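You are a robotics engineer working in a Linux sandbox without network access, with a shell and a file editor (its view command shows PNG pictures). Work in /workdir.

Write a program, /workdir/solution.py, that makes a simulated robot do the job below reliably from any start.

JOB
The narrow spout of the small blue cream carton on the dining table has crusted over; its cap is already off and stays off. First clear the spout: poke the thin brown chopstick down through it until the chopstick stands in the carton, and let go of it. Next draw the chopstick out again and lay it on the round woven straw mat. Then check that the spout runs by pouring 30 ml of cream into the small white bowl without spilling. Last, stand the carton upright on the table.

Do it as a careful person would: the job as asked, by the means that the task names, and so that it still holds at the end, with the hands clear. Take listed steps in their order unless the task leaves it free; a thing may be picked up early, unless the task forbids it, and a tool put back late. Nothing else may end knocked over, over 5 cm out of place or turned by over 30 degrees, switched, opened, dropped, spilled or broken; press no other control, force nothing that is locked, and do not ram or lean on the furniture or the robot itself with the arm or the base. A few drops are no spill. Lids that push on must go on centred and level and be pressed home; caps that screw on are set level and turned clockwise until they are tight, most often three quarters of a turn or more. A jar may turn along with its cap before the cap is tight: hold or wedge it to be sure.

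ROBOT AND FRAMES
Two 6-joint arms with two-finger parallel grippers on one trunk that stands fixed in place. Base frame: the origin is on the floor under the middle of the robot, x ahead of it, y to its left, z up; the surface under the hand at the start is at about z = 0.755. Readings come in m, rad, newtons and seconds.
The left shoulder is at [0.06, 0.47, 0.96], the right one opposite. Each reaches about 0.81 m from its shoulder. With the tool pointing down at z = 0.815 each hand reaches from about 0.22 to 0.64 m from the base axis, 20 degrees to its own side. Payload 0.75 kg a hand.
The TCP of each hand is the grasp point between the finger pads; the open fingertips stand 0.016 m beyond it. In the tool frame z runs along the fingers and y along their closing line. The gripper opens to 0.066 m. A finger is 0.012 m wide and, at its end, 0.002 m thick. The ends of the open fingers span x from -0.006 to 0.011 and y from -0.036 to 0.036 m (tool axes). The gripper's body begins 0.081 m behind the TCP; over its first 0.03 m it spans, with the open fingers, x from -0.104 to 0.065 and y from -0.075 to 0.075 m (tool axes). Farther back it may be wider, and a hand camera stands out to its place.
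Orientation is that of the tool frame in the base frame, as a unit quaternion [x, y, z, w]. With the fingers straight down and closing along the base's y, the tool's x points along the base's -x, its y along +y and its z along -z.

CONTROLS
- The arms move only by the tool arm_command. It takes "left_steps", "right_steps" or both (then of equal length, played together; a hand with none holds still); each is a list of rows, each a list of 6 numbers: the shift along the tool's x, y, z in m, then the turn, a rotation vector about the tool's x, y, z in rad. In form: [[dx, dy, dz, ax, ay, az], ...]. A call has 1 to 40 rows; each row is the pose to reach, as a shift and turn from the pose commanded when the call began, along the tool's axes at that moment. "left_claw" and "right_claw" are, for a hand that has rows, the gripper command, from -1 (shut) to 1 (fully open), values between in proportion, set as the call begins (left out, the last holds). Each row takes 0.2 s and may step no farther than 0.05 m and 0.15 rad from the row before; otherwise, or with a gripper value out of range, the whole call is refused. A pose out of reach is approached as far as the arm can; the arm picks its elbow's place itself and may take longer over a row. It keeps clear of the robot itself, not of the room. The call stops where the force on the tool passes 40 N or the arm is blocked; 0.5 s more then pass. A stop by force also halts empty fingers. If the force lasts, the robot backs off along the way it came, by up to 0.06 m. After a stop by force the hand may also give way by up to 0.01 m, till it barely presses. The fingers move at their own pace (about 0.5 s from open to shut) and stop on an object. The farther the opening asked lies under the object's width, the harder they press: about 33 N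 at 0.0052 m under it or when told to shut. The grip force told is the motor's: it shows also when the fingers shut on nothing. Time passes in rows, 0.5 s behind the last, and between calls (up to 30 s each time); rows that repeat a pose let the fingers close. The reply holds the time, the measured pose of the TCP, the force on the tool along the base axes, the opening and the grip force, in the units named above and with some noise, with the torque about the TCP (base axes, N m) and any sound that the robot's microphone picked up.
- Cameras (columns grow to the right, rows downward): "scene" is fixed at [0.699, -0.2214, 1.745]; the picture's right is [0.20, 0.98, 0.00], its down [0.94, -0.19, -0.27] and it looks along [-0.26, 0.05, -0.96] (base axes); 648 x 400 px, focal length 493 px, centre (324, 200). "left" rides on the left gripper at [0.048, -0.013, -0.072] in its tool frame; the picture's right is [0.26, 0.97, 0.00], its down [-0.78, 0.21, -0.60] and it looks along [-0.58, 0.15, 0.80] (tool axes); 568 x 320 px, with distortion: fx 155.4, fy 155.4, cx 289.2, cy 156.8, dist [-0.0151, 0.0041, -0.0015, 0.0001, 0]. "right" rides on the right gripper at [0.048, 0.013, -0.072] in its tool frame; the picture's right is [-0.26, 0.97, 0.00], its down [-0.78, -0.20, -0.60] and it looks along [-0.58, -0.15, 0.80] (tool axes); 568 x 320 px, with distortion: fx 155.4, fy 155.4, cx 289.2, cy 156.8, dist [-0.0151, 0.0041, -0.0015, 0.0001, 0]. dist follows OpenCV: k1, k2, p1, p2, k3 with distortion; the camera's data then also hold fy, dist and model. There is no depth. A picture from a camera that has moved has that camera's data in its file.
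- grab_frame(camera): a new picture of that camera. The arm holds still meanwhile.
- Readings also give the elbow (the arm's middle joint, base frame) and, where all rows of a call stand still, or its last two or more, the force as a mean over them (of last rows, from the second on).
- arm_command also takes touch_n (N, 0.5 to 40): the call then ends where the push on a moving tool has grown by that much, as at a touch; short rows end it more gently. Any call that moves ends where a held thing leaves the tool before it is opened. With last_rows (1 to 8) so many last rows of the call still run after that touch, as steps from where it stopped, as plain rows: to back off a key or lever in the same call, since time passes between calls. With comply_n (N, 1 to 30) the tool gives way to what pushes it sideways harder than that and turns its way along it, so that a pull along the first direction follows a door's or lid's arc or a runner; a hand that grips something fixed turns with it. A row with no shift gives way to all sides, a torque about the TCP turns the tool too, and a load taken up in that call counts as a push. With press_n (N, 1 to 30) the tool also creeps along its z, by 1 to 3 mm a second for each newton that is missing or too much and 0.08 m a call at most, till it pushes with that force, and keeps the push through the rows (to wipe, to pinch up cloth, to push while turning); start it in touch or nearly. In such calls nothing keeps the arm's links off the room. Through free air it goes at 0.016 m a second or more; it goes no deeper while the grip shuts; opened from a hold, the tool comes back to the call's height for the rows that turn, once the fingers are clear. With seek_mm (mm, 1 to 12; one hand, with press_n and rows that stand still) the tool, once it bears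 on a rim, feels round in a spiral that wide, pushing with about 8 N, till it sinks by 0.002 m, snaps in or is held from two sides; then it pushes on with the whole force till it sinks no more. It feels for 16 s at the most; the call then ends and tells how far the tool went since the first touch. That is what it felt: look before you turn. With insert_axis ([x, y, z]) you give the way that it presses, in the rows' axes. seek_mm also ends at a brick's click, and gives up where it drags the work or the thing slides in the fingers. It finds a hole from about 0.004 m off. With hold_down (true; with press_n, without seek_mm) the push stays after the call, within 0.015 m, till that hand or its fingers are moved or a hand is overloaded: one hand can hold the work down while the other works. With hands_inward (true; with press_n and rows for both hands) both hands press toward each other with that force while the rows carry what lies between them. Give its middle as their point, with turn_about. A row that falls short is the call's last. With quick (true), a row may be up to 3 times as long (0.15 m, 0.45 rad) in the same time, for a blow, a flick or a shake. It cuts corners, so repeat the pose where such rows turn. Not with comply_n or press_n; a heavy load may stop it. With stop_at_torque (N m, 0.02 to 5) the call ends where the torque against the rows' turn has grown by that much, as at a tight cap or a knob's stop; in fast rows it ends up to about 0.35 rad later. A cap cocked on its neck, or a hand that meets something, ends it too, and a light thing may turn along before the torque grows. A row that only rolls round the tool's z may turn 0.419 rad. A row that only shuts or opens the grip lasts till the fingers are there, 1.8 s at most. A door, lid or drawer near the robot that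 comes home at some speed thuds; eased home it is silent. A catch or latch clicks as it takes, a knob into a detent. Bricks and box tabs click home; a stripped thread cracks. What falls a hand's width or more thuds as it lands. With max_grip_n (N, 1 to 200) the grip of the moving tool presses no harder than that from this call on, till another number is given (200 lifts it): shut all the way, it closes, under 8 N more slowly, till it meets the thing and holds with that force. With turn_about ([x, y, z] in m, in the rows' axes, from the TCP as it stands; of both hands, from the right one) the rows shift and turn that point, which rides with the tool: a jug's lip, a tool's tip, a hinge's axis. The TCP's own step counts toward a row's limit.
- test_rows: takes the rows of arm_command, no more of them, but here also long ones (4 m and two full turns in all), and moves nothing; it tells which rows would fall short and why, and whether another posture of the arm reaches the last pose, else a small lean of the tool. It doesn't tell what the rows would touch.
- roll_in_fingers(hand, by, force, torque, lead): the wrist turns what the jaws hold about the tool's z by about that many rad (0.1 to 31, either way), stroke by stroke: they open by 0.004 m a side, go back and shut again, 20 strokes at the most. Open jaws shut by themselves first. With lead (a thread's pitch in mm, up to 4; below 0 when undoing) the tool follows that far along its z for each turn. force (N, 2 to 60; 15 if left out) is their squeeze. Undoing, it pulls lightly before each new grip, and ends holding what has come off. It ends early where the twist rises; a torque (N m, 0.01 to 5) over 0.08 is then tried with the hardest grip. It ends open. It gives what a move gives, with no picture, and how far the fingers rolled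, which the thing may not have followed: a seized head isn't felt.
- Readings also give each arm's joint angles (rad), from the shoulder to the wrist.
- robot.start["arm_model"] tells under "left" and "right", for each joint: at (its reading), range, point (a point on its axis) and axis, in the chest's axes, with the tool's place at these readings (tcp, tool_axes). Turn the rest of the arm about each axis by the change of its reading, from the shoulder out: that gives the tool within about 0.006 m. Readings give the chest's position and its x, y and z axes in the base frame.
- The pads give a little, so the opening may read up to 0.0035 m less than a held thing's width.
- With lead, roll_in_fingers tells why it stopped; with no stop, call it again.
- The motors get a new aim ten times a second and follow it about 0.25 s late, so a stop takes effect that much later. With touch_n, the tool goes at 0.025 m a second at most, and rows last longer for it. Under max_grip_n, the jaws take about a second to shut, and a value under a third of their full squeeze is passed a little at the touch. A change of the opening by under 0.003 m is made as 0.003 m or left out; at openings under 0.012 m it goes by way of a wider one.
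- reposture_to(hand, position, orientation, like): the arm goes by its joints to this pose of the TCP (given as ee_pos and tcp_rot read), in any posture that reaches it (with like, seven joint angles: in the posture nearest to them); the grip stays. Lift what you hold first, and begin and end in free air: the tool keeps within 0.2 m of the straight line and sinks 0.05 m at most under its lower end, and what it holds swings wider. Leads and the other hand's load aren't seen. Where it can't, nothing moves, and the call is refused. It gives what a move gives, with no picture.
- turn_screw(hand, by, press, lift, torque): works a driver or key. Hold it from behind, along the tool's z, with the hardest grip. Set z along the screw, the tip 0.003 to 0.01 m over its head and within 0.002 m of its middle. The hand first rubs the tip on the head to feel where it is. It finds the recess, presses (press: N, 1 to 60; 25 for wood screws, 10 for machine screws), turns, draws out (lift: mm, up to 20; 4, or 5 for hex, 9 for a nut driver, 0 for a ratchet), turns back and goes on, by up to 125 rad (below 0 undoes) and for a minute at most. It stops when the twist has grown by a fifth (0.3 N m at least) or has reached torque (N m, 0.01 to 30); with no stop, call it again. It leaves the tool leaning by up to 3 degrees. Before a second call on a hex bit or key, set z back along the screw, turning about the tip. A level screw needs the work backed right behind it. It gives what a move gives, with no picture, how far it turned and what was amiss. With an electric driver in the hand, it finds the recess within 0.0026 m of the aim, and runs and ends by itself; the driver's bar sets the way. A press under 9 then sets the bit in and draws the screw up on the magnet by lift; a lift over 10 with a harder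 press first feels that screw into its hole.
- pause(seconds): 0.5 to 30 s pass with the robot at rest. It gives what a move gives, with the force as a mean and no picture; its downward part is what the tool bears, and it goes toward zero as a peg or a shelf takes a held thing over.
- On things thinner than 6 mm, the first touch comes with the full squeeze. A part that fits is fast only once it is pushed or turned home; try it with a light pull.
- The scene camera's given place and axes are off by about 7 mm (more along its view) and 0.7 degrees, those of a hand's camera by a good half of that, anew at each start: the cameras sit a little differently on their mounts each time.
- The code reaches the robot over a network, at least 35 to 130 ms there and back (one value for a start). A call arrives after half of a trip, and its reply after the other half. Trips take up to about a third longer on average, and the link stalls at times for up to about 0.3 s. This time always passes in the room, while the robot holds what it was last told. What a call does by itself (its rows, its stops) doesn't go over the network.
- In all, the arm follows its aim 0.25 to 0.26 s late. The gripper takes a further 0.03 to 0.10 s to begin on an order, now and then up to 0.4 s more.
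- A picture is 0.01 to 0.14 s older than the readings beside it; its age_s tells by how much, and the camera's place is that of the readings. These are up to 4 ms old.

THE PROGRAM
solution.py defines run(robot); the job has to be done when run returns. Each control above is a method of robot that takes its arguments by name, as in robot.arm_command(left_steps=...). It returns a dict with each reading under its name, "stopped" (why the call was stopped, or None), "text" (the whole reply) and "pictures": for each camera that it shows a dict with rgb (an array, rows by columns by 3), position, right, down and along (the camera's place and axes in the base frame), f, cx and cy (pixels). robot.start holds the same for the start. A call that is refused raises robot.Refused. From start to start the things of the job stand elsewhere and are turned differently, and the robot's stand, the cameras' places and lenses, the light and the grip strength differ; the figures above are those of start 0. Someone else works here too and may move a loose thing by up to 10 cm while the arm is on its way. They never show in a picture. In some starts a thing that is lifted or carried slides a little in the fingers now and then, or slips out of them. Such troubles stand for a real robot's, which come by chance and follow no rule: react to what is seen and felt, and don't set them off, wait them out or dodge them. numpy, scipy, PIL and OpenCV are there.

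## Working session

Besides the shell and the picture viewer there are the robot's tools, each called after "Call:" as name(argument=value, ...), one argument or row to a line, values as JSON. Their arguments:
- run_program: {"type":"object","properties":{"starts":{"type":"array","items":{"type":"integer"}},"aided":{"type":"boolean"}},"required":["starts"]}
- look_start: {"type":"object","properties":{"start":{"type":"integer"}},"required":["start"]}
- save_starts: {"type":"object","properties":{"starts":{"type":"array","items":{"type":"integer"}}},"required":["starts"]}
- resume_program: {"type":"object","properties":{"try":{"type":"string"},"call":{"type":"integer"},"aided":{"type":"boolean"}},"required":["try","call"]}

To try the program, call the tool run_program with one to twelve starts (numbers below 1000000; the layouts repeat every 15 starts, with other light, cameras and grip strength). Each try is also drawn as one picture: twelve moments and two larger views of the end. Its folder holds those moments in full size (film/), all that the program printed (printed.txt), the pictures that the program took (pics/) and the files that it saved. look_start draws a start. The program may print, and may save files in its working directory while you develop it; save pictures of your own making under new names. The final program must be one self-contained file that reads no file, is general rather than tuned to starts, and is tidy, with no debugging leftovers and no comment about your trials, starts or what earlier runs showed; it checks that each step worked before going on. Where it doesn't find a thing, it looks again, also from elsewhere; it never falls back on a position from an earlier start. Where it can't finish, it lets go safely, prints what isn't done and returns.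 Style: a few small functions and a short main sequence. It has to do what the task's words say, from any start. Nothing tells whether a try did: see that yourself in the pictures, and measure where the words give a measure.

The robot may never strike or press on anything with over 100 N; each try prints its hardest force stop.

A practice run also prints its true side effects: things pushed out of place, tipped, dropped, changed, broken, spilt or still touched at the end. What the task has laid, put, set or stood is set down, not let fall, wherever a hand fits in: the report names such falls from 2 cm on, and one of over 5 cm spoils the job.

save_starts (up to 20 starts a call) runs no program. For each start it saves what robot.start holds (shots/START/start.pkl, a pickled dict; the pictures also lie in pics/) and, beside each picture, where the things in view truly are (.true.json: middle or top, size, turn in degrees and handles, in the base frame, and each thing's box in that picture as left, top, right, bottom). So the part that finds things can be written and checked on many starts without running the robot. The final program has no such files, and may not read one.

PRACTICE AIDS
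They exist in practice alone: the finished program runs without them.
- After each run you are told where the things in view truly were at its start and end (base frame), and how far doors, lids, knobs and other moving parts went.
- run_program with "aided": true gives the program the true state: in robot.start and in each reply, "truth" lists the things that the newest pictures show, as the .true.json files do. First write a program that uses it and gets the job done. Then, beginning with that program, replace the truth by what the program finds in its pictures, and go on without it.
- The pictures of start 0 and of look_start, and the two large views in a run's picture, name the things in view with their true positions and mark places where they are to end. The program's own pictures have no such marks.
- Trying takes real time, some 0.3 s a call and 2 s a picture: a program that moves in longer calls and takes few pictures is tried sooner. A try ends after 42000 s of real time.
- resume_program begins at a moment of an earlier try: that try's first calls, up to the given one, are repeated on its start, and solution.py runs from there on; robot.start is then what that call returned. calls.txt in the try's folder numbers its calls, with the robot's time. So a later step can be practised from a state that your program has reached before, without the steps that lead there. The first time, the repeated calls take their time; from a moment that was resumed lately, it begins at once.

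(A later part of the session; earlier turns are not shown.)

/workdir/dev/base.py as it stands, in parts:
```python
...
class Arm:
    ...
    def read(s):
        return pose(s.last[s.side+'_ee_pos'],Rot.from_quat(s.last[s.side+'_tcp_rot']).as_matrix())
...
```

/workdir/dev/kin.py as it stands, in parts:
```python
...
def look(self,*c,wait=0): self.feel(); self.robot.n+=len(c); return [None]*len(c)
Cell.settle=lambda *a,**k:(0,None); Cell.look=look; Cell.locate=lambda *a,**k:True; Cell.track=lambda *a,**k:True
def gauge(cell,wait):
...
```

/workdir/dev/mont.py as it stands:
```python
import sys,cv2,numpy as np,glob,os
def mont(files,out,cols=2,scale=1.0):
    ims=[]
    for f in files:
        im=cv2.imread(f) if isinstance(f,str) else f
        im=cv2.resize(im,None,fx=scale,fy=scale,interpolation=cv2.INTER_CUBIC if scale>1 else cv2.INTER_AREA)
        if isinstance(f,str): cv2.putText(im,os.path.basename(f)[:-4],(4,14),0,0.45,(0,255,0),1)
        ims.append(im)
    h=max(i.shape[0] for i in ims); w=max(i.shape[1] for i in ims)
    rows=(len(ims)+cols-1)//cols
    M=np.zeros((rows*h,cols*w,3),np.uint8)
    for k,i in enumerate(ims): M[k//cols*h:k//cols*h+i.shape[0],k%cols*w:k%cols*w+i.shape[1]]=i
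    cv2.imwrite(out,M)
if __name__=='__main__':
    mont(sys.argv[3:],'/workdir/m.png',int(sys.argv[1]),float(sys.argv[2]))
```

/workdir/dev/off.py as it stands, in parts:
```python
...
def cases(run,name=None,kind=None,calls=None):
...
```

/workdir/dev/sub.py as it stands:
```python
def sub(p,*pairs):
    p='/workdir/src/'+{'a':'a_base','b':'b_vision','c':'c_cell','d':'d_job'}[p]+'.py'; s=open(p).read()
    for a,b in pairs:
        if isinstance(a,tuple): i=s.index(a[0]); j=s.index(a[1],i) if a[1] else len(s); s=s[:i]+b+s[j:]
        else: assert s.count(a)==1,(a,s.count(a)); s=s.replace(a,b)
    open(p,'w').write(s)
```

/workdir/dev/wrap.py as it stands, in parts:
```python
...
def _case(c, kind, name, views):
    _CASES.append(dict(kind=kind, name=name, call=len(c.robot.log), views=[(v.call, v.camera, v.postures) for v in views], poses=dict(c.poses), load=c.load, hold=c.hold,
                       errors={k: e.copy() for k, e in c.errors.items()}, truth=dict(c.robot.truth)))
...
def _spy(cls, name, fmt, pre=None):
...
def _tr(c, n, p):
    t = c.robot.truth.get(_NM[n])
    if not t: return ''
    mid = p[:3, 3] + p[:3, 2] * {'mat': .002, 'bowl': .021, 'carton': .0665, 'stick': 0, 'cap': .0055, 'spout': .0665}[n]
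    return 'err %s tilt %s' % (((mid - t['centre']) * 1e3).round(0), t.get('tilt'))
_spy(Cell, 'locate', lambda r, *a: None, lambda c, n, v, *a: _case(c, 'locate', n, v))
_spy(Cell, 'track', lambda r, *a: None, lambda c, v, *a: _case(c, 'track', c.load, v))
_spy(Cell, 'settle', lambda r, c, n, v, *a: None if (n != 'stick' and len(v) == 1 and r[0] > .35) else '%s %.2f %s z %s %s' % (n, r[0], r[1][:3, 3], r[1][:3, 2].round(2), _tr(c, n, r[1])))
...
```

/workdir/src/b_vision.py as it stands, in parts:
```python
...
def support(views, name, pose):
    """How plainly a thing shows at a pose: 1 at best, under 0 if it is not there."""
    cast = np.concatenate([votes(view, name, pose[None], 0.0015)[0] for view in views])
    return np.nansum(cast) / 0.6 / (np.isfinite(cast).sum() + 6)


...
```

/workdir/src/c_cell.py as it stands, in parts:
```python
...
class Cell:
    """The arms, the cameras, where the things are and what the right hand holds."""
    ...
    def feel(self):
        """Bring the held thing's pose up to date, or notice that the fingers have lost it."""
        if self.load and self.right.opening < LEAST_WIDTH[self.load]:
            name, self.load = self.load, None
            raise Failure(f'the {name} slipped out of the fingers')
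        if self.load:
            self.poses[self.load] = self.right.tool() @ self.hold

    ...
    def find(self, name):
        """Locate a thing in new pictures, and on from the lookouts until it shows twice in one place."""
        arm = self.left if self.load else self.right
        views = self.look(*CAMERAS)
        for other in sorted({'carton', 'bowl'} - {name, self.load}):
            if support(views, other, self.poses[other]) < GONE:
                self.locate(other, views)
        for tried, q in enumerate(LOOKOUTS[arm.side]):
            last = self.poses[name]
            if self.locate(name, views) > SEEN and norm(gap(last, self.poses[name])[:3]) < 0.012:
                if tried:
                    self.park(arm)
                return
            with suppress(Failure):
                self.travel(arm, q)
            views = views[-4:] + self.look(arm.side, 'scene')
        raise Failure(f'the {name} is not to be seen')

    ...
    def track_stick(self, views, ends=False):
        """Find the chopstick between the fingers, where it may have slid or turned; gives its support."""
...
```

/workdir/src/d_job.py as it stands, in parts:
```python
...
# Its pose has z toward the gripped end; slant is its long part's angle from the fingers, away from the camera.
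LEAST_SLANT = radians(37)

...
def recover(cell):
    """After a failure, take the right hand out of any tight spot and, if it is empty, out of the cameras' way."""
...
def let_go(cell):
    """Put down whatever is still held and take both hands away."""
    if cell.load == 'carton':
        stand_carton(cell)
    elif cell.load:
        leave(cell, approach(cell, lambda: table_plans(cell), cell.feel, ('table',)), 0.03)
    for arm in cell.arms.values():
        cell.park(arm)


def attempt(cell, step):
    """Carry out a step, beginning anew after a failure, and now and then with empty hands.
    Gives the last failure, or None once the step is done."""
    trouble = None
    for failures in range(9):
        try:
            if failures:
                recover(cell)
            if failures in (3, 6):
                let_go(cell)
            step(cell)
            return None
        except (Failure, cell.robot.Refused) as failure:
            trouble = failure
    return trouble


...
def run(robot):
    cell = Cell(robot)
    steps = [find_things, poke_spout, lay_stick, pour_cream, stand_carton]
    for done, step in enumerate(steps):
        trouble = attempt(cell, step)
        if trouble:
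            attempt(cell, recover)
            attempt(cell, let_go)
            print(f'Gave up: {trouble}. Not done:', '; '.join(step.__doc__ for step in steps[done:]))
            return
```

```bash
cd /workdir/dev && export OMP_NUM_THREADS=1 OPENBLAS_NUM_THREADS=1 && python - <<'E'
exec(open('sub.py').read())
sub('c',("[:3]) < 0.012:","[:3]) < 0.015:"))
sub('d',("radians(37)","radians(38)"),
('''take both hands away."""
''','''take both hands away."""
    recover(cell)
'''),
("""            if failures:
                recover(cell)
            if failures in (3, 6):
                let_go(cell)
""","""            if failures in (3, 6):
                let_go(cell)
            elif failures:
                recover(cell)
"""),("            attempt(cell, recover)\n",""))
s=open('wrap.py').read()
s=s.replace("_spy(Cell, 'track', lambda r, *a: None, lambda c, v, *a: _case(c, 'track', c.load, v))",
"""_spy(Cell, 'track_stick', lambda r, c, *a: 'seen %.2f hold %s %s %s' % (r, c.hold[:3, 3], c.hold[:3, 2], _tr(c, 'stick', c.poses['stick'])), lambda c, v, *a: _case(c, 'track', c.load, v))
_spy(Cell, 'track_carton', lambda r, c: 'hold %s %s %s' % (c.hold[:3, 3], c.hold[:3, 2], _tr(c, 'carton', c.poses['carton'])))
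_spy(Cell, 'calibrate', lambda r, c, v: ' '.join('%s %.2f %s' % (k, support([w for w in v if w.camera == k], 'mat', c.poses['mat']), np.degrees(e[:6]).round(1) if k != 'scene' else '') for k, e in c.errors.items()))""")
open('wrap.py','w').write(s)
s=open('kin.py').read()
s=s.replace("Cell.track=lambda *a,**k:True","Cell.track_stick=lambda s,*a,**k:(s.feel(),1)[1]; Cell.track_carton=lambda s:s.feel()")
open('kin.py','w').write(s)
E
cp -r ../src src024; python kin.py > kin.txt & 
cat > v17.py <<'E'
from off import *
np.set_printoptions(precision=1,suppress=True)
for run in sorted(glob.glob('/workdir/runs/023_*')):
    out=run[-7:]; prev=None
    for c,cell,V in cases(run,'stick','track'):
        ends=len(V)==2 and V[1].camera=='left' and V[0].camera=='left'
        if not ends and prev is not None and prev[0]: cell.hold=prev[1]
        h=cell.hold; t=time.process_time(); s=cell.track_stick(V,ends); prev=(not ends,cell.hold)
        e=(cell.poses['stick'][:3,3]-c['truth']['chopstick']['centre']-(cell.poses['mat'][:3,3]+.002*Z-c['truth']['woven place mat']['centre']))*1e3
        out+=' | %s%.2f e%.0f sl%.0f'%('' if ends else '*',s,norm(e),np.degrees(np.arctan2(cell.hold[0,2],-cell.hold[2,2])))
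    print(out,'%.1fs'%(time.process_time()-t),flush=True)
E
python v17.py; wait; cat kin.txt
```

```text
start32 | 0.77 e4 sl-90 | 0.79 e4 sl-90 | 0.70 e6 sl-90 | *0.77 e5 sl39 | *0.56 e5 sl40 0.2s
start35 | 0.78 e1 sl-90 | 0.82 e1 sl-90 | 0.81 e1 sl-90 | 0.79 e3 sl-90 | *0.29 e2 sl39 | *0.68 e1 sl37 0.2s
start41 | *0.68 e4 sl40 | *0.58 e15 sl35 | *0.76 e15 sl35 0.2s
start42 | 0.83 e3 sl-90 | 0.85 e3 sl-90 | 0.83 e3 sl-90 | 0.82 e3 sl-91 | 0.81 e4 sl-90 | *0.76 e3 sl41 | *0.77 e3 sl41 | *0.85 e2 sl41 | *0.85 e3 sl41 0.1s
start43 | 0.78 e4 sl-90 | 0.75 e3 sl-90 | 0.75 e5 sl-90 | *0.76 e4 sl40 | *0.71 e3 sl41 0.2s
start44 | 0.81 e4 sl-90 | 0.74 e4 sl-90 | 0.73 e4 sl-90 | *0.55 e4 sl39 | *0.66 e3 sl40 0.2s
start45 | 0.84 e3 sl-85 | 0.85 e2 sl-85 | 0.85 e2 sl-85 | 0.83 e3 sl-85 | *0.76 e9 sl38 | *-0.16 e12 sl38 0.2s
start46 | 0.68 e1 sl-87 | 0.71 e2 sl-87 | 0.70 e2 sl-87 | 0.71 e3 sl-87 | *0.59 e4 sl40 | *0.69 e4 sl40 0.2s
start47 | 0.60 e11 sl-88 | 0.76 e5 sl-88 | 0.76 e6 sl-88 | *0.74 e5 sl41 | *0.75 e3 sl41 | *0.75 e3 sl41 0.1s
start48 | 0.83 e3 sl-89 | 0.80 e4 sl-89 | 0.77 e4 sl-90 | 0.77 e3 sl-89 | 0.78 e5 sl-89 | *0.84 e4 sl40 | *0.80 e1 sl40 0.2s
start49 | 0.79 e3 sl-90 | 0.67 e2 sl-90 | 0.64 e4 sl-90 | 0.69 e3 sl-90 | *0.75 e6 sl39 | *0.77 e6 sl40 0.2s
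start53 | 0.71 e1 sl-90 | 0.77 e1 sl-90 | 0.77 e1 sl-90 | 0.78 e4 sl-90 | *0.43 e3 sl41 | *0.57 e5 sl34 | *0.42 e5 sl33 0.2s
0 ok t 279 n 175 cpu 3.2 r0.00 r0.00 r0.17 r0.02 l0.26 l0.41 r0.02 l0.26 l0.41 l0.26 l0.41 r0.07 r0.07 r0.00 r0.00 r0.05 r0.05 r0.10 r0.05 r0.05 r0.09 r0.00
1 ok t 250 n 171 cpu 2.4 r0.00 r0.00 r0.14 r0.02 l0.18 l0.51 r0.02 l0.10 l0.51 l0.10 l0.51 r0.20 r0.20 r0.00 r0.00 r0.10 r0.10 r0.30 r0.10 r0.15 r0.00
2 ok t 266 n 171 cpu 2.4 r0.00 r0.00 r0.13 r0.02 l0.07 l0.00 r0.02 l0.07 l0.00 l0.07 l0.00 r0.03 r0.03 r0.04 r0.04 r0.10 r0.10 r0.30 r0.10 r0.15 r0.00
3 ok t 275 n 171 cpu 2.4 r0.00 r0.00 r0.18 r0.02 l0.00 l0.00 r0.02 l0.00 l0.00 l0.00 l0.00 r0.03 r0.03 r0.00 r0.00 r0.05 r0.05 r0.07 r0.05 r0.11 r0.00
4 ok t 248 n 171 cpu 3.3 r0.00 r0.00 r0.10 r0.02 l0.51 l0.83 r0.02 l0.51 l0.83 l0.51 l0.83 r0.03 r0.03 r0.00 r0.00 r0.10 r0.10 r0.10 r0.10 r0.00 r0.00
5 ok t 256 n 171 cpu 2.6 r0.00 r0.00 r0.24 r0.15 l0.26 l0.59 r0.15 l0.26 l0.58 l0.26 l0.58 r0.03 r0.03 r0.00 r0.00 r0.05 r0.05 r0.25 r0.05 r0.15 r0.00
6 ok t 261 n 171 cpu 2.6 r0.00 r0.00 r0.52 r0.02 l0.39 l0.46 r0.02 l0.39 l0.46 l0.39 l0.46 r0.03 r0.03 r0.00 r0.00 r0.05 r0.05 r0.05 r0.05 r0.00 r0.00
7 ok t 271 n 171 cpu 2.4 r0.00 r0.00 r0.28 r0.02 l0.00 l0.00 r0.02 l0.00 l0.00 l0.00 l0.00 r0.03 r0.03 r0.25 r0.25 r0.07 r0.07 r0.28 r0.07 r0.15 r0.00
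8 ok t 271 n 171 cpu 2.2 r0.00 r0.00 r0.89 r0.02 l0.00 l0.07 r0.02 l0.00 l0.07 l0.00 l0.07 r0.03 r0.03 r0.00 r0.00 r0.05 r0.05 r0.05 r0.05 r0.03 r0.00
9 ok t 248 n 171 cpu 2.2 r0.00 r0.00 r0.38 r0.02 l0.30 l0.46 r0.02 l0.34 l0.46 l0.34 l0.46 r0.03 r0.03 r0.00 r0.00 r0.05 r0.05 r0.25 r0.05 r0.13 r0.00
10 ok t 257 n 171 cpu 2.5 r0.00 r0.00 r0.62 r0.02 l0.34 l0.34 r0.02 l0.34 l0.34 l0.34 l0.34 r0.03 r0.03 r0.00 r0.00 r0.05 r0.05 r0.25 r0.05 r0.15 r0.00
11 ok t 254 n 171 cpu 2.3 r0.00 r0.00 r0.95 r0.02 l0.16 l0.34 r0.02 l0.18 l0.35 l0.18 l0.35 r0.03 r0.03 r0.04 r0.04 r0.05 r0.05 r0.25 r0.05 r0.10 r0.00
12 ok t 248 n 171 cpu 2.6 r0.00 r0.00 r0.59 r0.02 l0.51 l0.63 r0.02 l0.51 l0.58 l0.51 l0.58 r0.03 r0.03 r0.04 r0.04 r0.11 r0.11 r0.08 r0.11 r0.02 r0.00
13 ok t 254 n 171 cpu 2.6 r0.00 r0.00 r0.09 r0.02 l0.10 l0.41 r0.02 l0.10 l0.43 l0.10 l0.43 r0.03 r0.03 r0.26 r0.26 r0.11 r0.11 r0.31 r0.11 r0.15 r0.00
14 ok t 261 n 171 cpu 2.4 r0.00 r0.00 r0.07 r0.02 l0.26 l0.46 r0.02 l0.26 l0.46 l0.26 l0.46 r0.03 r0.03 r0.02 r0.02 r0.05 r0.05 r0.25 r0.05 r0.05 r0.00
```

```bash
cd /workdir && cat build.sh && wc -l src/* && ls runs | tail -30
```

```text
#!/bin/bash
# build.sh [dev|dump]
cd /workdir
case "$1" in dev) cat src/*.py dev/wrap.py;; dump) cat src/*.py dev/wrap.py; echo "_DUMP = True";; *) cat src/*.py;; esac > solution.py
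python -c "import ast;ast.parse(open('/workdir/solution.py').read())"
  253 src/a_base.py
  242 src/b_vision.py
  264 src/c_cell.py
  437 src/d_job.py
 1196 total
019_start0
019_start1
019_start3
019_start4
020_start3
021_start32
021_start33
021_start34
021_start35
021_start36
021_start37
021_start39
021_start40
021_start41
021_start42
021_start43
021_start44
022_start44
023_start32
023_start35
023_start41
023_start42
023_start43
023_start44
023_start45
023_start46
023_start47
023_start48
023_start49
023_start53
```

```bash
cd /workdir && cat src/a_base.py
```

```text
"""Clear the carton's spout with the chopstick, lay that on the mat, pour 30 ml, stand the carton up.

The right hand does the work and the left one lends its camera. Things are found by matching their
known outlines to the edges in the pictures; the same match over a first round of pictures tells how
far the joints and cameras are off. Lengths are in m, angles in rad, poses are 4 x 4 matrices.
"""
from collections import namedtuple
from contextlib import suppress
from itertools import combinations, product

import cv2
import numpy as np
from numpy import pi, radians
from numpy.linalg import inv, norm
from scipy.ndimage import gaussian_filter1d, map_coordinates
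from scipy.spatial.distance import cdist
from scipy.spatial.transform import Rotation

X, Y, Z = np.eye(3)
TABLE = 0.755
CARTON_FLOOR, SPOUT, BOWL_RIM, MAT_TOP = 0.004, 0.133, 0.042, 0.004      # heights over the table
MAT_RADIUS, STICK_RADIUS, STICK_HALF = 0.14, 0.003, 0.11
LEAST_WIDTH = {'stick': 0.0007, 'carton': 0.045}                        # of the fingers that hold it
WANTED_ML = 30


class Failure(Exception):
    """A step of the job cannot be finished."""


# ---------------------------------------------------------------------------------------- geometry

def move(shift):
    pose = np.tile(np.eye(4), np.shape(shift)[:-1] + (1, 1))
    pose[..., :3, 3] = shift
    return pose


def twist(step):
    """The pose given by a shift and a rotation vector."""
    pose = move(step[..., :3])
    pose[..., :3, :3] = Rotation.from_rotvec(step[..., 3:]).as_matrix()
    return pose


def turn(axis, angle):
    return twist(np.multiply.outer(angle, np.r_[0.0, 0, 0, axis]))


def gap(start, end):
    """The shift and rotation vector that lead from one pose to another, in the first one's axes."""
    step = inv(start) @ end
    return np.concatenate([step[..., :3, 3], Rotation.from_matrix(step[..., :3, :3]).as_rotvec()], -1)


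def aim(heading, pitch, roll=0.0):
    """Fingers toward a heading and pitched down; at roll 0 the hand's camera is underneath."""
    return turn(Z, heading) @ turn(Y, pi / 2 + pitch) @ turn(Z, roll)


def bearing(vector):
    return np.arctan2(vector[1], vector[0])


def swing(start, end):
    """The shortest rotation that takes one direction to another."""
    return twist(np.r_[0, 0, 0, Rotation.align_vectors(end, start)[0].as_rotvec()])


def through(path, stride, angle):
    """Poses along straight lines through a path, at most a stride and an angle apart."""
    poses = []
    for start, end in zip(path, path[1:]):
        step = gap(start, end)
        count = int(max(norm(step[:3]) / stride, norm(step[3:]) / angle)) + 1
        poses.extend(start @ twist(np.outer(np.arange(1, count + 1) / count, step)))
    return np.array(poses)


def grid(*axes):
    return np.stack(np.meshgrid(*axes, indexing='ij'), -1).reshape(-1, len(axes))


def every(first, second):
    """Each of the first poses followed by each of the second."""
    return (first[:, None] @ second).reshape(-1, 4, 4)


def carried(pose, balls):
    """Balls (rows of x, y, z, radius) that ride on a pose."""
    centres = balls[:, :3] @ pose[..., :3, :3].swapaxes(-1, -2) + pose[..., None, :3, 3]
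    return np.concatenate([centres, np.broadcast_to(balls[:, 3:], centres.shape[:-1] + (1,))], -1)


def apart(first, second):
    """The least distance between two sets of balls."""
    return (cdist(first[:, :3], second[:, :3]) - first[:, 3:] - second[:, 3]).min()


# -------------------------------------------------------------------------------------------- arms

LOWEST = np.array([-3.054, -1.815, 0.2, -3.054, -1.833, -3.054])
HIGHEST = np.array([3.054, 1.222, 3.107, 3.054, 2.199, 3.054])
FRICTION = np.array([0.004, 0.034, 0.013, 0.002, 0.005, 0.004])         # each joint's dead band
UPPER_ARM, FOREARM, HAND = np.array([0.0595, 0, 0.3]), 0.3, 0.2
FULL_OPENING, HAND_CAMERA = 0.066, np.array([0.048, 0, -0.072])
UPPER_BALLS = grid([0], [0], np.linspace(0, 0.3, 7), [0.06])
FORE_BALLS = grid([0], [0], np.linspace(0, FOREARM, 9), [0.042])
HAND_BALLS = np.vstack([
    grid([-0.017, 0.017], [-0.058, -0.03, 0, 0.03, 0.058], [-0.094], [0.021]),
    grid([0], [0], [-0.125, -0.16], [0.037]), grid([0.05], [-0.013, 0.013], [-0.08], [0.018]),
    [[-0.05, 0, -0.11, 0.022], [-0.085, 0, -0.108, 0.032]]])
FINGER_BALLS = np.array([                                               # y counts outward from the pad
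    [0.001, 0.001, 0.012, 0.007], [0.002, 0.002, 0.005, 0.008], [0.002, 0.003, -0.002, 0.010],
    [0.003, 0.005, -0.011, 0.013], [0.003, 0.009, -0.023, 0.017], [0.003, 0.016, -0.038, 0.023],
    [0.003, 0.016, -0.052, 0.024], [0.003, 0.012, -0.068, 0.022]])


class Arm:
    """One arm. error holds its joints' offsets, its base's shift and its camera's shift and turn."""

    def __init__(self, robot, side, reading):
        left = side == 'left'
        self.robot, self.side, self.reading = robot, side, reading
        self.signs = np.array([-1, 1, 1, -1, 1, -1]) if left else np.ones(6)
        self.shoulder = np.add(reading['chest position'], [0.06, 0.47 if left else -0.47, 0])
        self.error = np.zeros(15)
        self.ordered, self.sense, self.anchored = self.q, np.ones(6), False

    @property
    def q(self):
        return np.delete(self.reading[self.side + '_joint angles'], 2) * self.signs

    @property
    def flip(self):
        return np.sign(self.q[4] + self.error[4])

    @property
    def opening(self):
        return self.reading[self.side + '_gripper_width']

    def links(self, q, corrected=True):
        """Poses of the upper arm, the forearm and the tool."""
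        q = (q + corrected * self.error[:6]).T
        upper = move(self.shoulder + corrected * self.error[6:9]) @ turn(Z, q[0]) @ turn(Y, q[1])
        fore = upper @ move(UPPER_ARM) @ turn(Y, q[2])
        wrist = fore @ move(FOREARM * Z) @ turn(Z, q[3]) @ turn(Y, q[4]) @ turn(Z, q[5])
        return upper, fore, wrist @ move(HAND * Z)

    def tool(self):
        return self.links(self.q)[2]

    def joints(self, poses, flip):
        """Joint angles for tool poses, with the wrist bent one way (flip = 1) or the other (-1)."""
        wrist = poses[:, :3, 3] - HAND * poses[:, :3, 2] - self.shoulder - self.error[6:9]
        upper, slant = norm(UPPER_ARM), np.arctan2(UPPER_ARM[0], UPPER_ARM[2])
        bend = np.arccos(np.clip((norm(wrist, axis=1) ** 2 - upper ** 2 - FOREARM ** 2)
                                 / (2 * upper * FOREARM), -1, 1))
        lean = (np.arctan2(norm(wrist[:, :2], axis=1), wrist[:, 2]) - slant
                - np.arctan2(FOREARM * np.sin(bend), upper + FOREARM * np.cos(bend)))
        rest = turn(Y, -lean - bend - slant) @ turn(Z, -bearing(wrist.T)) @ poses
        return np.c_[bearing(wrist.T), lean, bend + slant,
                     np.arctan2(flip * rest[:, 1, 2], flip * rest[:, 0, 2]),
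                     flip * np.arccos(np.clip(rest[:, 2, 2], -1, 1)),
                     np.arctan2(flip * rest[:, 2, 1], -flip * rest[:, 2, 0])] - self.error[:6]

    def slack(self, q):
        """How far a run of postures stays from joint limits, a straight elbow and a straight wrist."""
        true = q + self.error[:6]
        if np.abs(np.diff(q, axis=0)).max(initial=0) > 1.2:
            return -1
        return min((q - LOWEST).min(), (HIGHEST - q).min(),
                   (true[:, 2].min() - 0.45) / 3, np.abs(q[:, 4]).min() - 0.12)

    def balls(self, q, opening):
        """Balls that cover the arm without its fingers, and balls that cover the fingers."""
        upper, fore, tool = self.links(q)
        finger = FINGER_BALLS + [0, opening / 2, 0, 0]
        body = [carried(upper, UPPER_BALLS), carried(fore, FORE_BALLS), carried(tool, HAND_BALLS)]
        return np.concatenate(body, -2), carried(tool, np.vstack([finger, finger * [1, -1, 1, 1]]))

    def sweep(self, *route):
        """Postures, one for each row, on straight lines of the joints. The wrist steps over its straight
        place with the other joints at rest, so that the robot finds the same posture for each pose."""
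        corners = [route[0]]
        for a, b in zip(route, route[1:]):
            if a[4] * b[4] < 0:
                straight = a + (b - a) * a[4] / (a[4] - b[4])
                corners += [straight + np.eye(6)[4] * np.sign(a[4]) * bend for bend in (0.19, 0.064, -0.064, -0.19)]
            corners.append(b)
        postures = []
        for a, b in zip(corners, corners[1:]):
            poses = self.links(np.linspace(a, b, 11))[2]
            steps = gap(poses[:-1], poses[1:])
            effort = np.r_[norm(steps[:, :3], axis=1) / 0.045, norm(steps[:, 3:], axis=1) / 0.13, np.abs(b - a) / 2]
            postures.extend(np.linspace(a, b, int(10 * effort.max()) + 2)[1:])
        return np.array(postures)

    def anchor(self):
        """Order the present posture outright, the wrist not straight. Rows count from the ordered pose,
        and they lead over the straight wrist only if that is known exactly."""
        q = self.q
        q[4] = np.copysign(max(abs(q[4]), 0.19), q[4])
        pose = self.links(q, corrected=False)[2]
        with suppress(self.robot.Refused):
            self.reading.update(self.robot.reposture_to(
                hand=self.side, position=pose[:3, 3].tolist(), like=np.insert(q * self.signs, 2, 0).tolist(),
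                orientation=Rotation.from_matrix(pose[:3, :3]).as_quat().tolist()))
            self.ordered, self.anchored = q, True

    def play(self, postures, **options):
        """Order a run of postures, one for each row."""
        for first in range(0, len(postures), 40):
            part = np.array(postures[first:first + 40])
            rows = gap(self.links(self.ordered, corrected=False)[2], self.links(part, corrected=False)[2])
            self.reading.update(self.robot.arm_command(**{self.side + '_steps': rows.tolist()}, **options))
            self.ordered = part[-1]
            if self.reading['stopped'] or 'out of reach' in self.reading['text'] or norm(self.q - part[-1]) > 0.6:
                self.ordered, self.anchored = self.q, False
                raise Failure(f"the {self.side} arm did not arrive: {self.reading['stopped'] or 'out of reach'}")

    def follow(self, *path, pace=1.0):
        """Move the tool in straight lines, leading each joint by its dead band."""
        wanted = self.joints(through([self.tool(), *path], 0.018 * pace, 0.08 * pace), self.flip)
        if self.slack(np.vstack([self.q, wanted])) < -0.1:
            raise Failure(f'the {self.side} arm cannot follow its path')
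        last, lead, postures = self.q, self.ordered - self.q, []
        for q in wanted:
            sense = np.where(np.abs(q - last) > 0.002 * pace, np.sign(q - last), self.sense)
            lead = lead + (sense - self.sense) * FRICTION / 2
            postures.append(q + lead)
            last, self.sense = q, sense
        self.play(postures)

    def reach(self, *path, pace=1.0):
        """Follow a path and correct what the soft joints leave undone at its end."""
        self.follow(*path, pace=pace)
        for _ in range(2):
            miss = gap(self.tool(), path[-1])
            if norm(miss[:3]) > 0.0013 or norm(miss[3:]) > 0.007:
                self.follow(path[-1])

    def roll(self, goal):
        """Turn the last joint alone, gently."""
        angle = goal - self.q[5]
        sense, count = np.sign(angle), int(abs(angle) / 0.025) + 1
        angle += (sense - self.sense[5]) * FRICTION[5] / 2
        self.sense[5] = sense
        self.play(self.ordered + np.outer(np.arange(1, count + 1) * angle / count, np.eye(6)[5]))

    def grip(self, opening, newtons=200):
        claw = {self.side + '_claw': 2 * opening / FULL_OPENING - 1}
        self.play([self.ordered] * 2, max_grip_n=newtons, **claw)
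```

```bash
cd /workdir && cat src/b_vision.py
```

```text
# ------------------------------------------------------------------------------------------ vision

# outline: points, their tangents and the normals of the two faces that meet there; colour: the mix of
# red, green and blue in which the thing stands out by about contrast; radius: that of a dark
# rod, whose contrast is taken as a log ratio so that it holds in shadows too.
Shape = namedtuple('Shape', 'outline colour contrast radius balls')


def ring(radius, height, count, first=(0, 1), second=(0, -1)):
    """A level circle between two faces whose normals are given as (outward, upward)."""
    angles = np.arange(count) * 2 * pi / count
    out = np.c_[np.cos(angles), np.sin(angles), np.zeros(count)]
    faces = [outward * out + upward * Z for outward, upward in (first, second)]
    return np.stack([radius * out + height * Z, np.cross(Z, out), *faces], 1)


def box(half):
    """The edges of a box that stands on the origin."""
    return np.array([(half * (Z + a + b + along * np.cross(a, b)), np.cross(a, b), a, b)
                     for a, b in combinations([X, -X, Y, -Y, Z, -Z], 2) if a @ b == 0
                     for along in np.linspace(-0.75, 0.75, 6)])


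CARTON_HALF = np.array([0.0278, 0.0278, 0.0612])
CARTON_SKIN = np.array([(CARTON_HALF * (Z + normal + u * along + v * np.cross(normal, along)), normal)
                        for normal, along in ((X, Z), (-X, Z), (Y, Z), (-Y, Z), (Z, X))
                        for u, v in grid(np.linspace(-0.9, 0.9, 37), np.linspace(-0.85, 0.85, 17))])
FLANGE = ring(0.0161, 0.125, 16, (-1, -0.4), (0, 1))
SHAPES = {
    'mat': Shape(ring(MAT_RADIUS, 0.003, 48), (-0.3, 1, -0.5), 25, 0, np.zeros((0, 4))),
    'bowl': Shape(ring(0.0452, BOWL_RIM, 32, second=(1, -0.3)), (-0.3, 0.5, 0.5), 50, 0,
                  np.c_[ring(0.034, 0.029, 14)[:, 0], np.full(14, 0.014)]),
    'carton': Shape(np.vstack([box(CARTON_HALF), FLANGE]), (-1, 0, 1), 45, 0,
                    np.vstack([grid([-0.015, 0.015], [-0.015, 0.015], np.linspace(0.012, 0.111, 6), [0.019]),
                               [0, 0, 0.122, 0.017]])),
    'spout': Shape(np.vstack([ring(0.0082, SPOUT, 24), FLANGE]), (-0.33, -0.33, -0.33), 40, 0, None),
    'cap': Shape(np.vstack([ring(0.0138, 0.010, 12, second=(1, 0)), ring(0.0138, 0, 12, first=(1, 0))]),
                 (-1, 0, 1), 60, 0, np.array([[0, 0, 0.002, 0.016]])),
    'stick': Shape(np.array([(along * Z, Z, X, -X) for along in np.linspace(-0.105, 0.105, 22)]),
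                   (1, 0, -0.3), 0.28, STICK_RADIUS, grid([0], [0], np.linspace(-0.105, 0.105, 22), [0.006])),
}
CAMERA_SPREAD = np.r_[[0.007] * 3, [0.01] * 3]
ARM_SPREAD = np.r_[0.016, 0.008, 0.008, 0.04, 0.03, 0.05, [0.003] * 3, CAMERA_SPREAD]
RANDOM = np.random.default_rng(0)


class View:
    """A new picture, freed of distortion, with the postures that the arms have in it."""

    def __init__(self, cell, camera):
        picture = cell.robot.grab_frame(camera=camera)['pictures'][camera]
        self.cell, self.camera = cell, camera
        self.postures = {side: (arm.q, arm.opening) for side, arm in cell.arms.items()}
        self.mount = move(picture['position'])
        self.mount[:3, :3] = Rotation.from_matrix(np.c_[picture['right'], picture['down'], picture['along']]).as_matrix()
        if camera in cell.arms:
            self.mount = inv(cell.arms[camera].links(cell.arms[camera].q, corrected=False)[2]) @ self.mount
        self.lens = np.array([[picture['f'], 0, picture['cx'] - 0.5],
                              [0, picture.get('fy', picture['f']), picture['cy'] - 0.5], [0, 0, 1]])
        rgb = np.asarray(picture['rgb'], np.float32)
        maps = cv2.initUndistortRectifyMap(self.lens, np.array(picture.get('dist', np.zeros(5)), float), None,
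                                           self.lens, rgb.shape[1::-1], cv2.CV_32FC1)
        self.rgb = cv2.remap(cv2.GaussianBlur(rgb, (0, 0), 0.6), *maps, cv2.INTER_CUBIC,
                             borderMode=cv2.BORDER_REPLICATE)

    def eye(self):
        """The camera's pose, by what is now known of its errors."""
        pose = self.mount @ twist(self.cell.errors[self.camera][-6:])
        if self.camera == 'scene':
            return pose
        return self.cell.arms[self.camera].links(self.postures[self.camera][0])[2] @ pose

    def tinted(self, name, colour=None):
        """The picture in a thing's colour mix; NaN where an arm or the carton is in the way."""
        balls = [part for side, arm in self.cell.arms.items() for part in arm.balls(*self.postures[side])]
        if name not in ('carton', 'spout') and 'carton' in self.cell.poses:
            balls.append(carried(self.cell.poses['carton'], SHAPES['carton'].balls))
        balls = carried(inv(self.eye()), np.vstack(balls))
        tangent = norm(balls[:, :3], axis=1) ** 2 - balls[:, 3] ** 2
        height, width = self.rgb.shape[:2]
        rays = grid(np.arange(0.5, width, 2), np.arange(0.5, height, 2), [1]) @ inv(self.lens).T
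        limits = balls[tangent > 1e-3, :3] / np.sqrt(tangent[tangent > 1e-3, None])
        hidden = ((np.float32(limits) @ np.float32(rays.T)).max(0) > norm(rays, axis=1)).reshape((width + 1) // 2, -1).T
        image = self.rgb @ np.float32(colour or SHAPES[name].colour)
        image[hidden.repeat(2, 0).repeat(2, 1)[:height, :width]] = np.nan
        return np.log(np.maximum(image, 0) + 10) if SHAPES[name].radius else image

    def project(self, points, eye):
        """Pixels (column, row) of points of the base frame."""
        seen = (points - eye[:3, 3]) @ eye[:3, :3] @ self.lens.T
        return np.moveaxis(seen[..., :2] / np.maximum(seen[..., 2:], 1e-3), -1, 0)

    def trace(self, shape, poses):
        """Pixels of a shape's outline at each pose, their outward normals (NaN where they are not on
        the silhouette) and the pixels that a metre spans there."""
        points, tangents, first, second = np.float32(shape.outline.transpose(1, 2, 0))
        local = np.float32(inv(self.eye()) @ poses)[:, :3]
        matrix = np.float32(self.lens) @ local
        seen, along = matrix[..., :3] @ points + matrix[..., 3:], matrix[..., :3] @ tangents
        depth = np.where(seen[:, 2] > 0.02, seen[:, 2], np.nan)
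        pixels = seen[:, :2].swapaxes(0, 1) / depth
        right, down = along[:, :2].swapaxes(0, 1) - pixels * along[:, 2]
        side = 1
        if not shape.radius:
            viewer = -np.einsum('nij,ni->nj', local[..., :3], local[..., 3])
            facing = [viewer @ face > (face * points).sum(0) for face in (first, second)]
            side = np.where(facing[0] == facing[1], np.nan, 2 * facing[0] - 1)
        return pixels, np.array([-down, right]) * side / (np.hypot(right, down) + 1e-9), self.lens[0, 0] / depth


def sample(image, pixels):
    return map_coordinates(image, np.nan_to_num(pixels[::-1], nan=-9), order=1, cval=np.nan)


def contrast(image, shape, pixels, normals, scale, span):
    """How much the picture looks like the shape's outline at these pixels, 1 being a clear edge: one
    array of that for an outline, two for the two sides of a rod."""
    def at(offset):
        return sample(image, pixels + normals * offset) / shape.contrast

    if not shape.radius:
        return np.array([at(-span) - at(span)])
    half = shape.radius * scale
    core = np.maximum(half - span, 0)
    return np.where(half > 0.8, [at(-half - span) - at(-core), at(half + span) - at(core)], np.nan)


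def votes(view, name, poses, blur):
    """For each pose and outline point: up to 0.6 for an edge within blur, -0.4 for none, NaN if hidden."""
    image, result = view.tinted(name), []
    for first in range(0, len(poses), 20000):
        pixels, normals, scale = view.trace(SHAPES[name], poses[first:first + 20000])
        span = np.maximum(blur * scale, 1.8)
        result.append(np.clip(contrast(image, SHAPES[name], pixels, normals, scale, span).min(0), 0, 1) - 0.4)
    return np.concatenate(result)


def search(views, name, poses, blur):
    """The pose that gets the most votes. The worse half drops out after each view."""
    total = np.zeros(len(poses))
    for view in sorted(views, key=lambda view: view.camera != 'scene'):
        total += np.nansum(votes(view, name, poses, blur), 1)
        if len(poses) > 5000:
            keep = total >= np.median(total)
            poses, total = poses[keep], total[keep]
    return poses[total.argmax()]


def support(views, name, pose):
    """How plainly a thing shows at a pose: 1 at best, under 0 if it is not there."""
    cast = np.concatenate([votes(view, name, pose[None], 0.0015)[0] for view in views])
    return np.nansum(cast) / 0.6 / (np.isfinite(cast).sum() + 6)


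def slide(views, pose):
    """The chopstick's pose, shifted along its axis until it ends where it is seen to end."""
    shifts = np.arange(-0.044, 0.045, 0.002)
    poses = pose @ move(np.outer(shifts, Z))
    total = sum(np.nansum(votes(view, 'stick', poses, 0.0015), 1) for view in views)
    return poses[2 + (np.convolve(total, np.ones(5), 'valid') - 100 * np.abs(shifts[2:-2])).argmax()]


def likeness(first, pose, view, poses):
    """How well the carton's print, as it showed at a pose in a first view, matches a view at each of the poses."""
    def shades(view, poses):
        spots = points @ poses[:, :3, :3].swapaxes(1, 2) + poses[:, None, :3, 3]
        values = sample(np.log(np.maximum(view.rgb[..., 0], 0) + 30), view.project(spots, view.eye()))
        values = np.nan_to_num(values - np.nanmean(values, 1, keepdims=True))
        return values / norm(values, axis=1, keepdims=True)

    points, normals = CARTON_SKIN.swapaxes(0, 1)
    points = points[(((inv(pose) @ first.eye())[:3, 3] - points) * normals).sum(1) > 0]
    return shades(view, poses) @ shades(first, pose[None])[0]


def align(arm, views, names):
    """Try joint offsets at random, ever closer round the best, until the things show about where they are."""
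    arm.error[:] = 0
    for share, blur in ((1.5, 0.02), (0.6, 0.014), (0.3, 0.008)):
        tried, total = RANDOM.normal(0, share * ARM_SPREAD[:6], (3000, 6)), 0
        for view, name in product(views, names):
            eyes = arm.links(view.postures[arm.side][0] + tried)[2] @ view.mount
            total += np.nansum(votes(view, name, view.eye() @ inv(eyes) @ view.cell.poses[name], blur), 1)
        arm.error[:6] += tried[total.argmax()]


def edges(view, image, name, pose, window):
    """Outline points that have an edge within a window: the points, the edges' pixels, their weighted normals."""
    shape, steps = SHAPES[name], np.linspace(-1, 1, 41)
    pixels, normals, scale = (part[..., 0, :, None] for part in view.trace(shape, pose[None]))
    reach = np.maximum(window * scale, 3)
    tried = pixels + normals * reach * steps
    sides = contrast(image, shape, tried, normals, scale, np.maximum(reach / 12, 1.3))
    found = np.minimum(sides.mean(0), 2 * sides.min(0))
    best = gaussian_filter1d(np.nan_to_num(found), 1.5).argmax(1).clip(2, 38)
    rows = np.arange(len(best))
    good = (found[rows, best] > 0.25) & (np.abs(best - 20) < 18) & np.isfinite(
        found[rows, best - 2] + found[rows, best + 2] + found[:, 20])
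    return shape.outline[good, 0], tried[:, rows, best][:, good], (normals * 6 / reach)[:, good, 0]


def fit(cell, views, spreads, windows):
    """Correct the named things' poses and cameras' errors, each by about its spread, until the outlines
    meet the edges in the views. The edges are sought anew within each of the windows."""
    names = [name for name in spreads if name in SHAPES]
    before, images = dict(cell.poses), [[view.tinted(name) for name in names] for view in views]
    spread = np.concatenate(list(spreads.values()))
    cuts = np.cumsum([len(part) for part in spreads.values()])

    def adopt(state):
        for name, part in zip(spreads, np.split(state * spread, cuts)):
            if name in names:
                pivot = cell.right.tool() if name == cell.load else before[name]
                cell.poses[name] = pivot @ twist(part) @ inv(pivot) @ before[name]
            else:
                cell.errors[name][:] = part

    def misses(state):
        adopt(state)
        result = []
        for view, found in zip(views, matches):
            eye = view.eye()
            for name, (points, pixels, normals) in zip(names, found):
                points = points @ cell.poses[name][:3, :3].T + cell.poses[name][:3, 3]
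                result.append(((view.project(points, eye) - pixels) * normals).sum(0))
        return np.concatenate(result)

    state = np.concatenate([np.zeros(6) if name in names else cell.errors[name] / spreads[name]
                            for name in spreads])
    for window in windows:
        matches = [[edges(view, image, name, cell.poses[name], window) for name, image in zip(names, tints)]
                   for view, tints in zip(views, images)]
        miss, step, unit = misses(state), np.zeros(len(state)), np.eye(len(state))
        slopes = np.array([(misses(state + 1e-3 * nudge) - miss) / 1e-3 if free else 0 * miss
                           for nudge, free in zip(unit, spread)])
        for tolerance in (4, 2, 1, 1):
            weighted = slopes / (1 + ((miss + step @ slopes) / tolerance) ** 2)
            step = -np.linalg.solve(weighted @ slopes.T + unit, weighted @ miss + state)
        state += step
        adopt(state)
```

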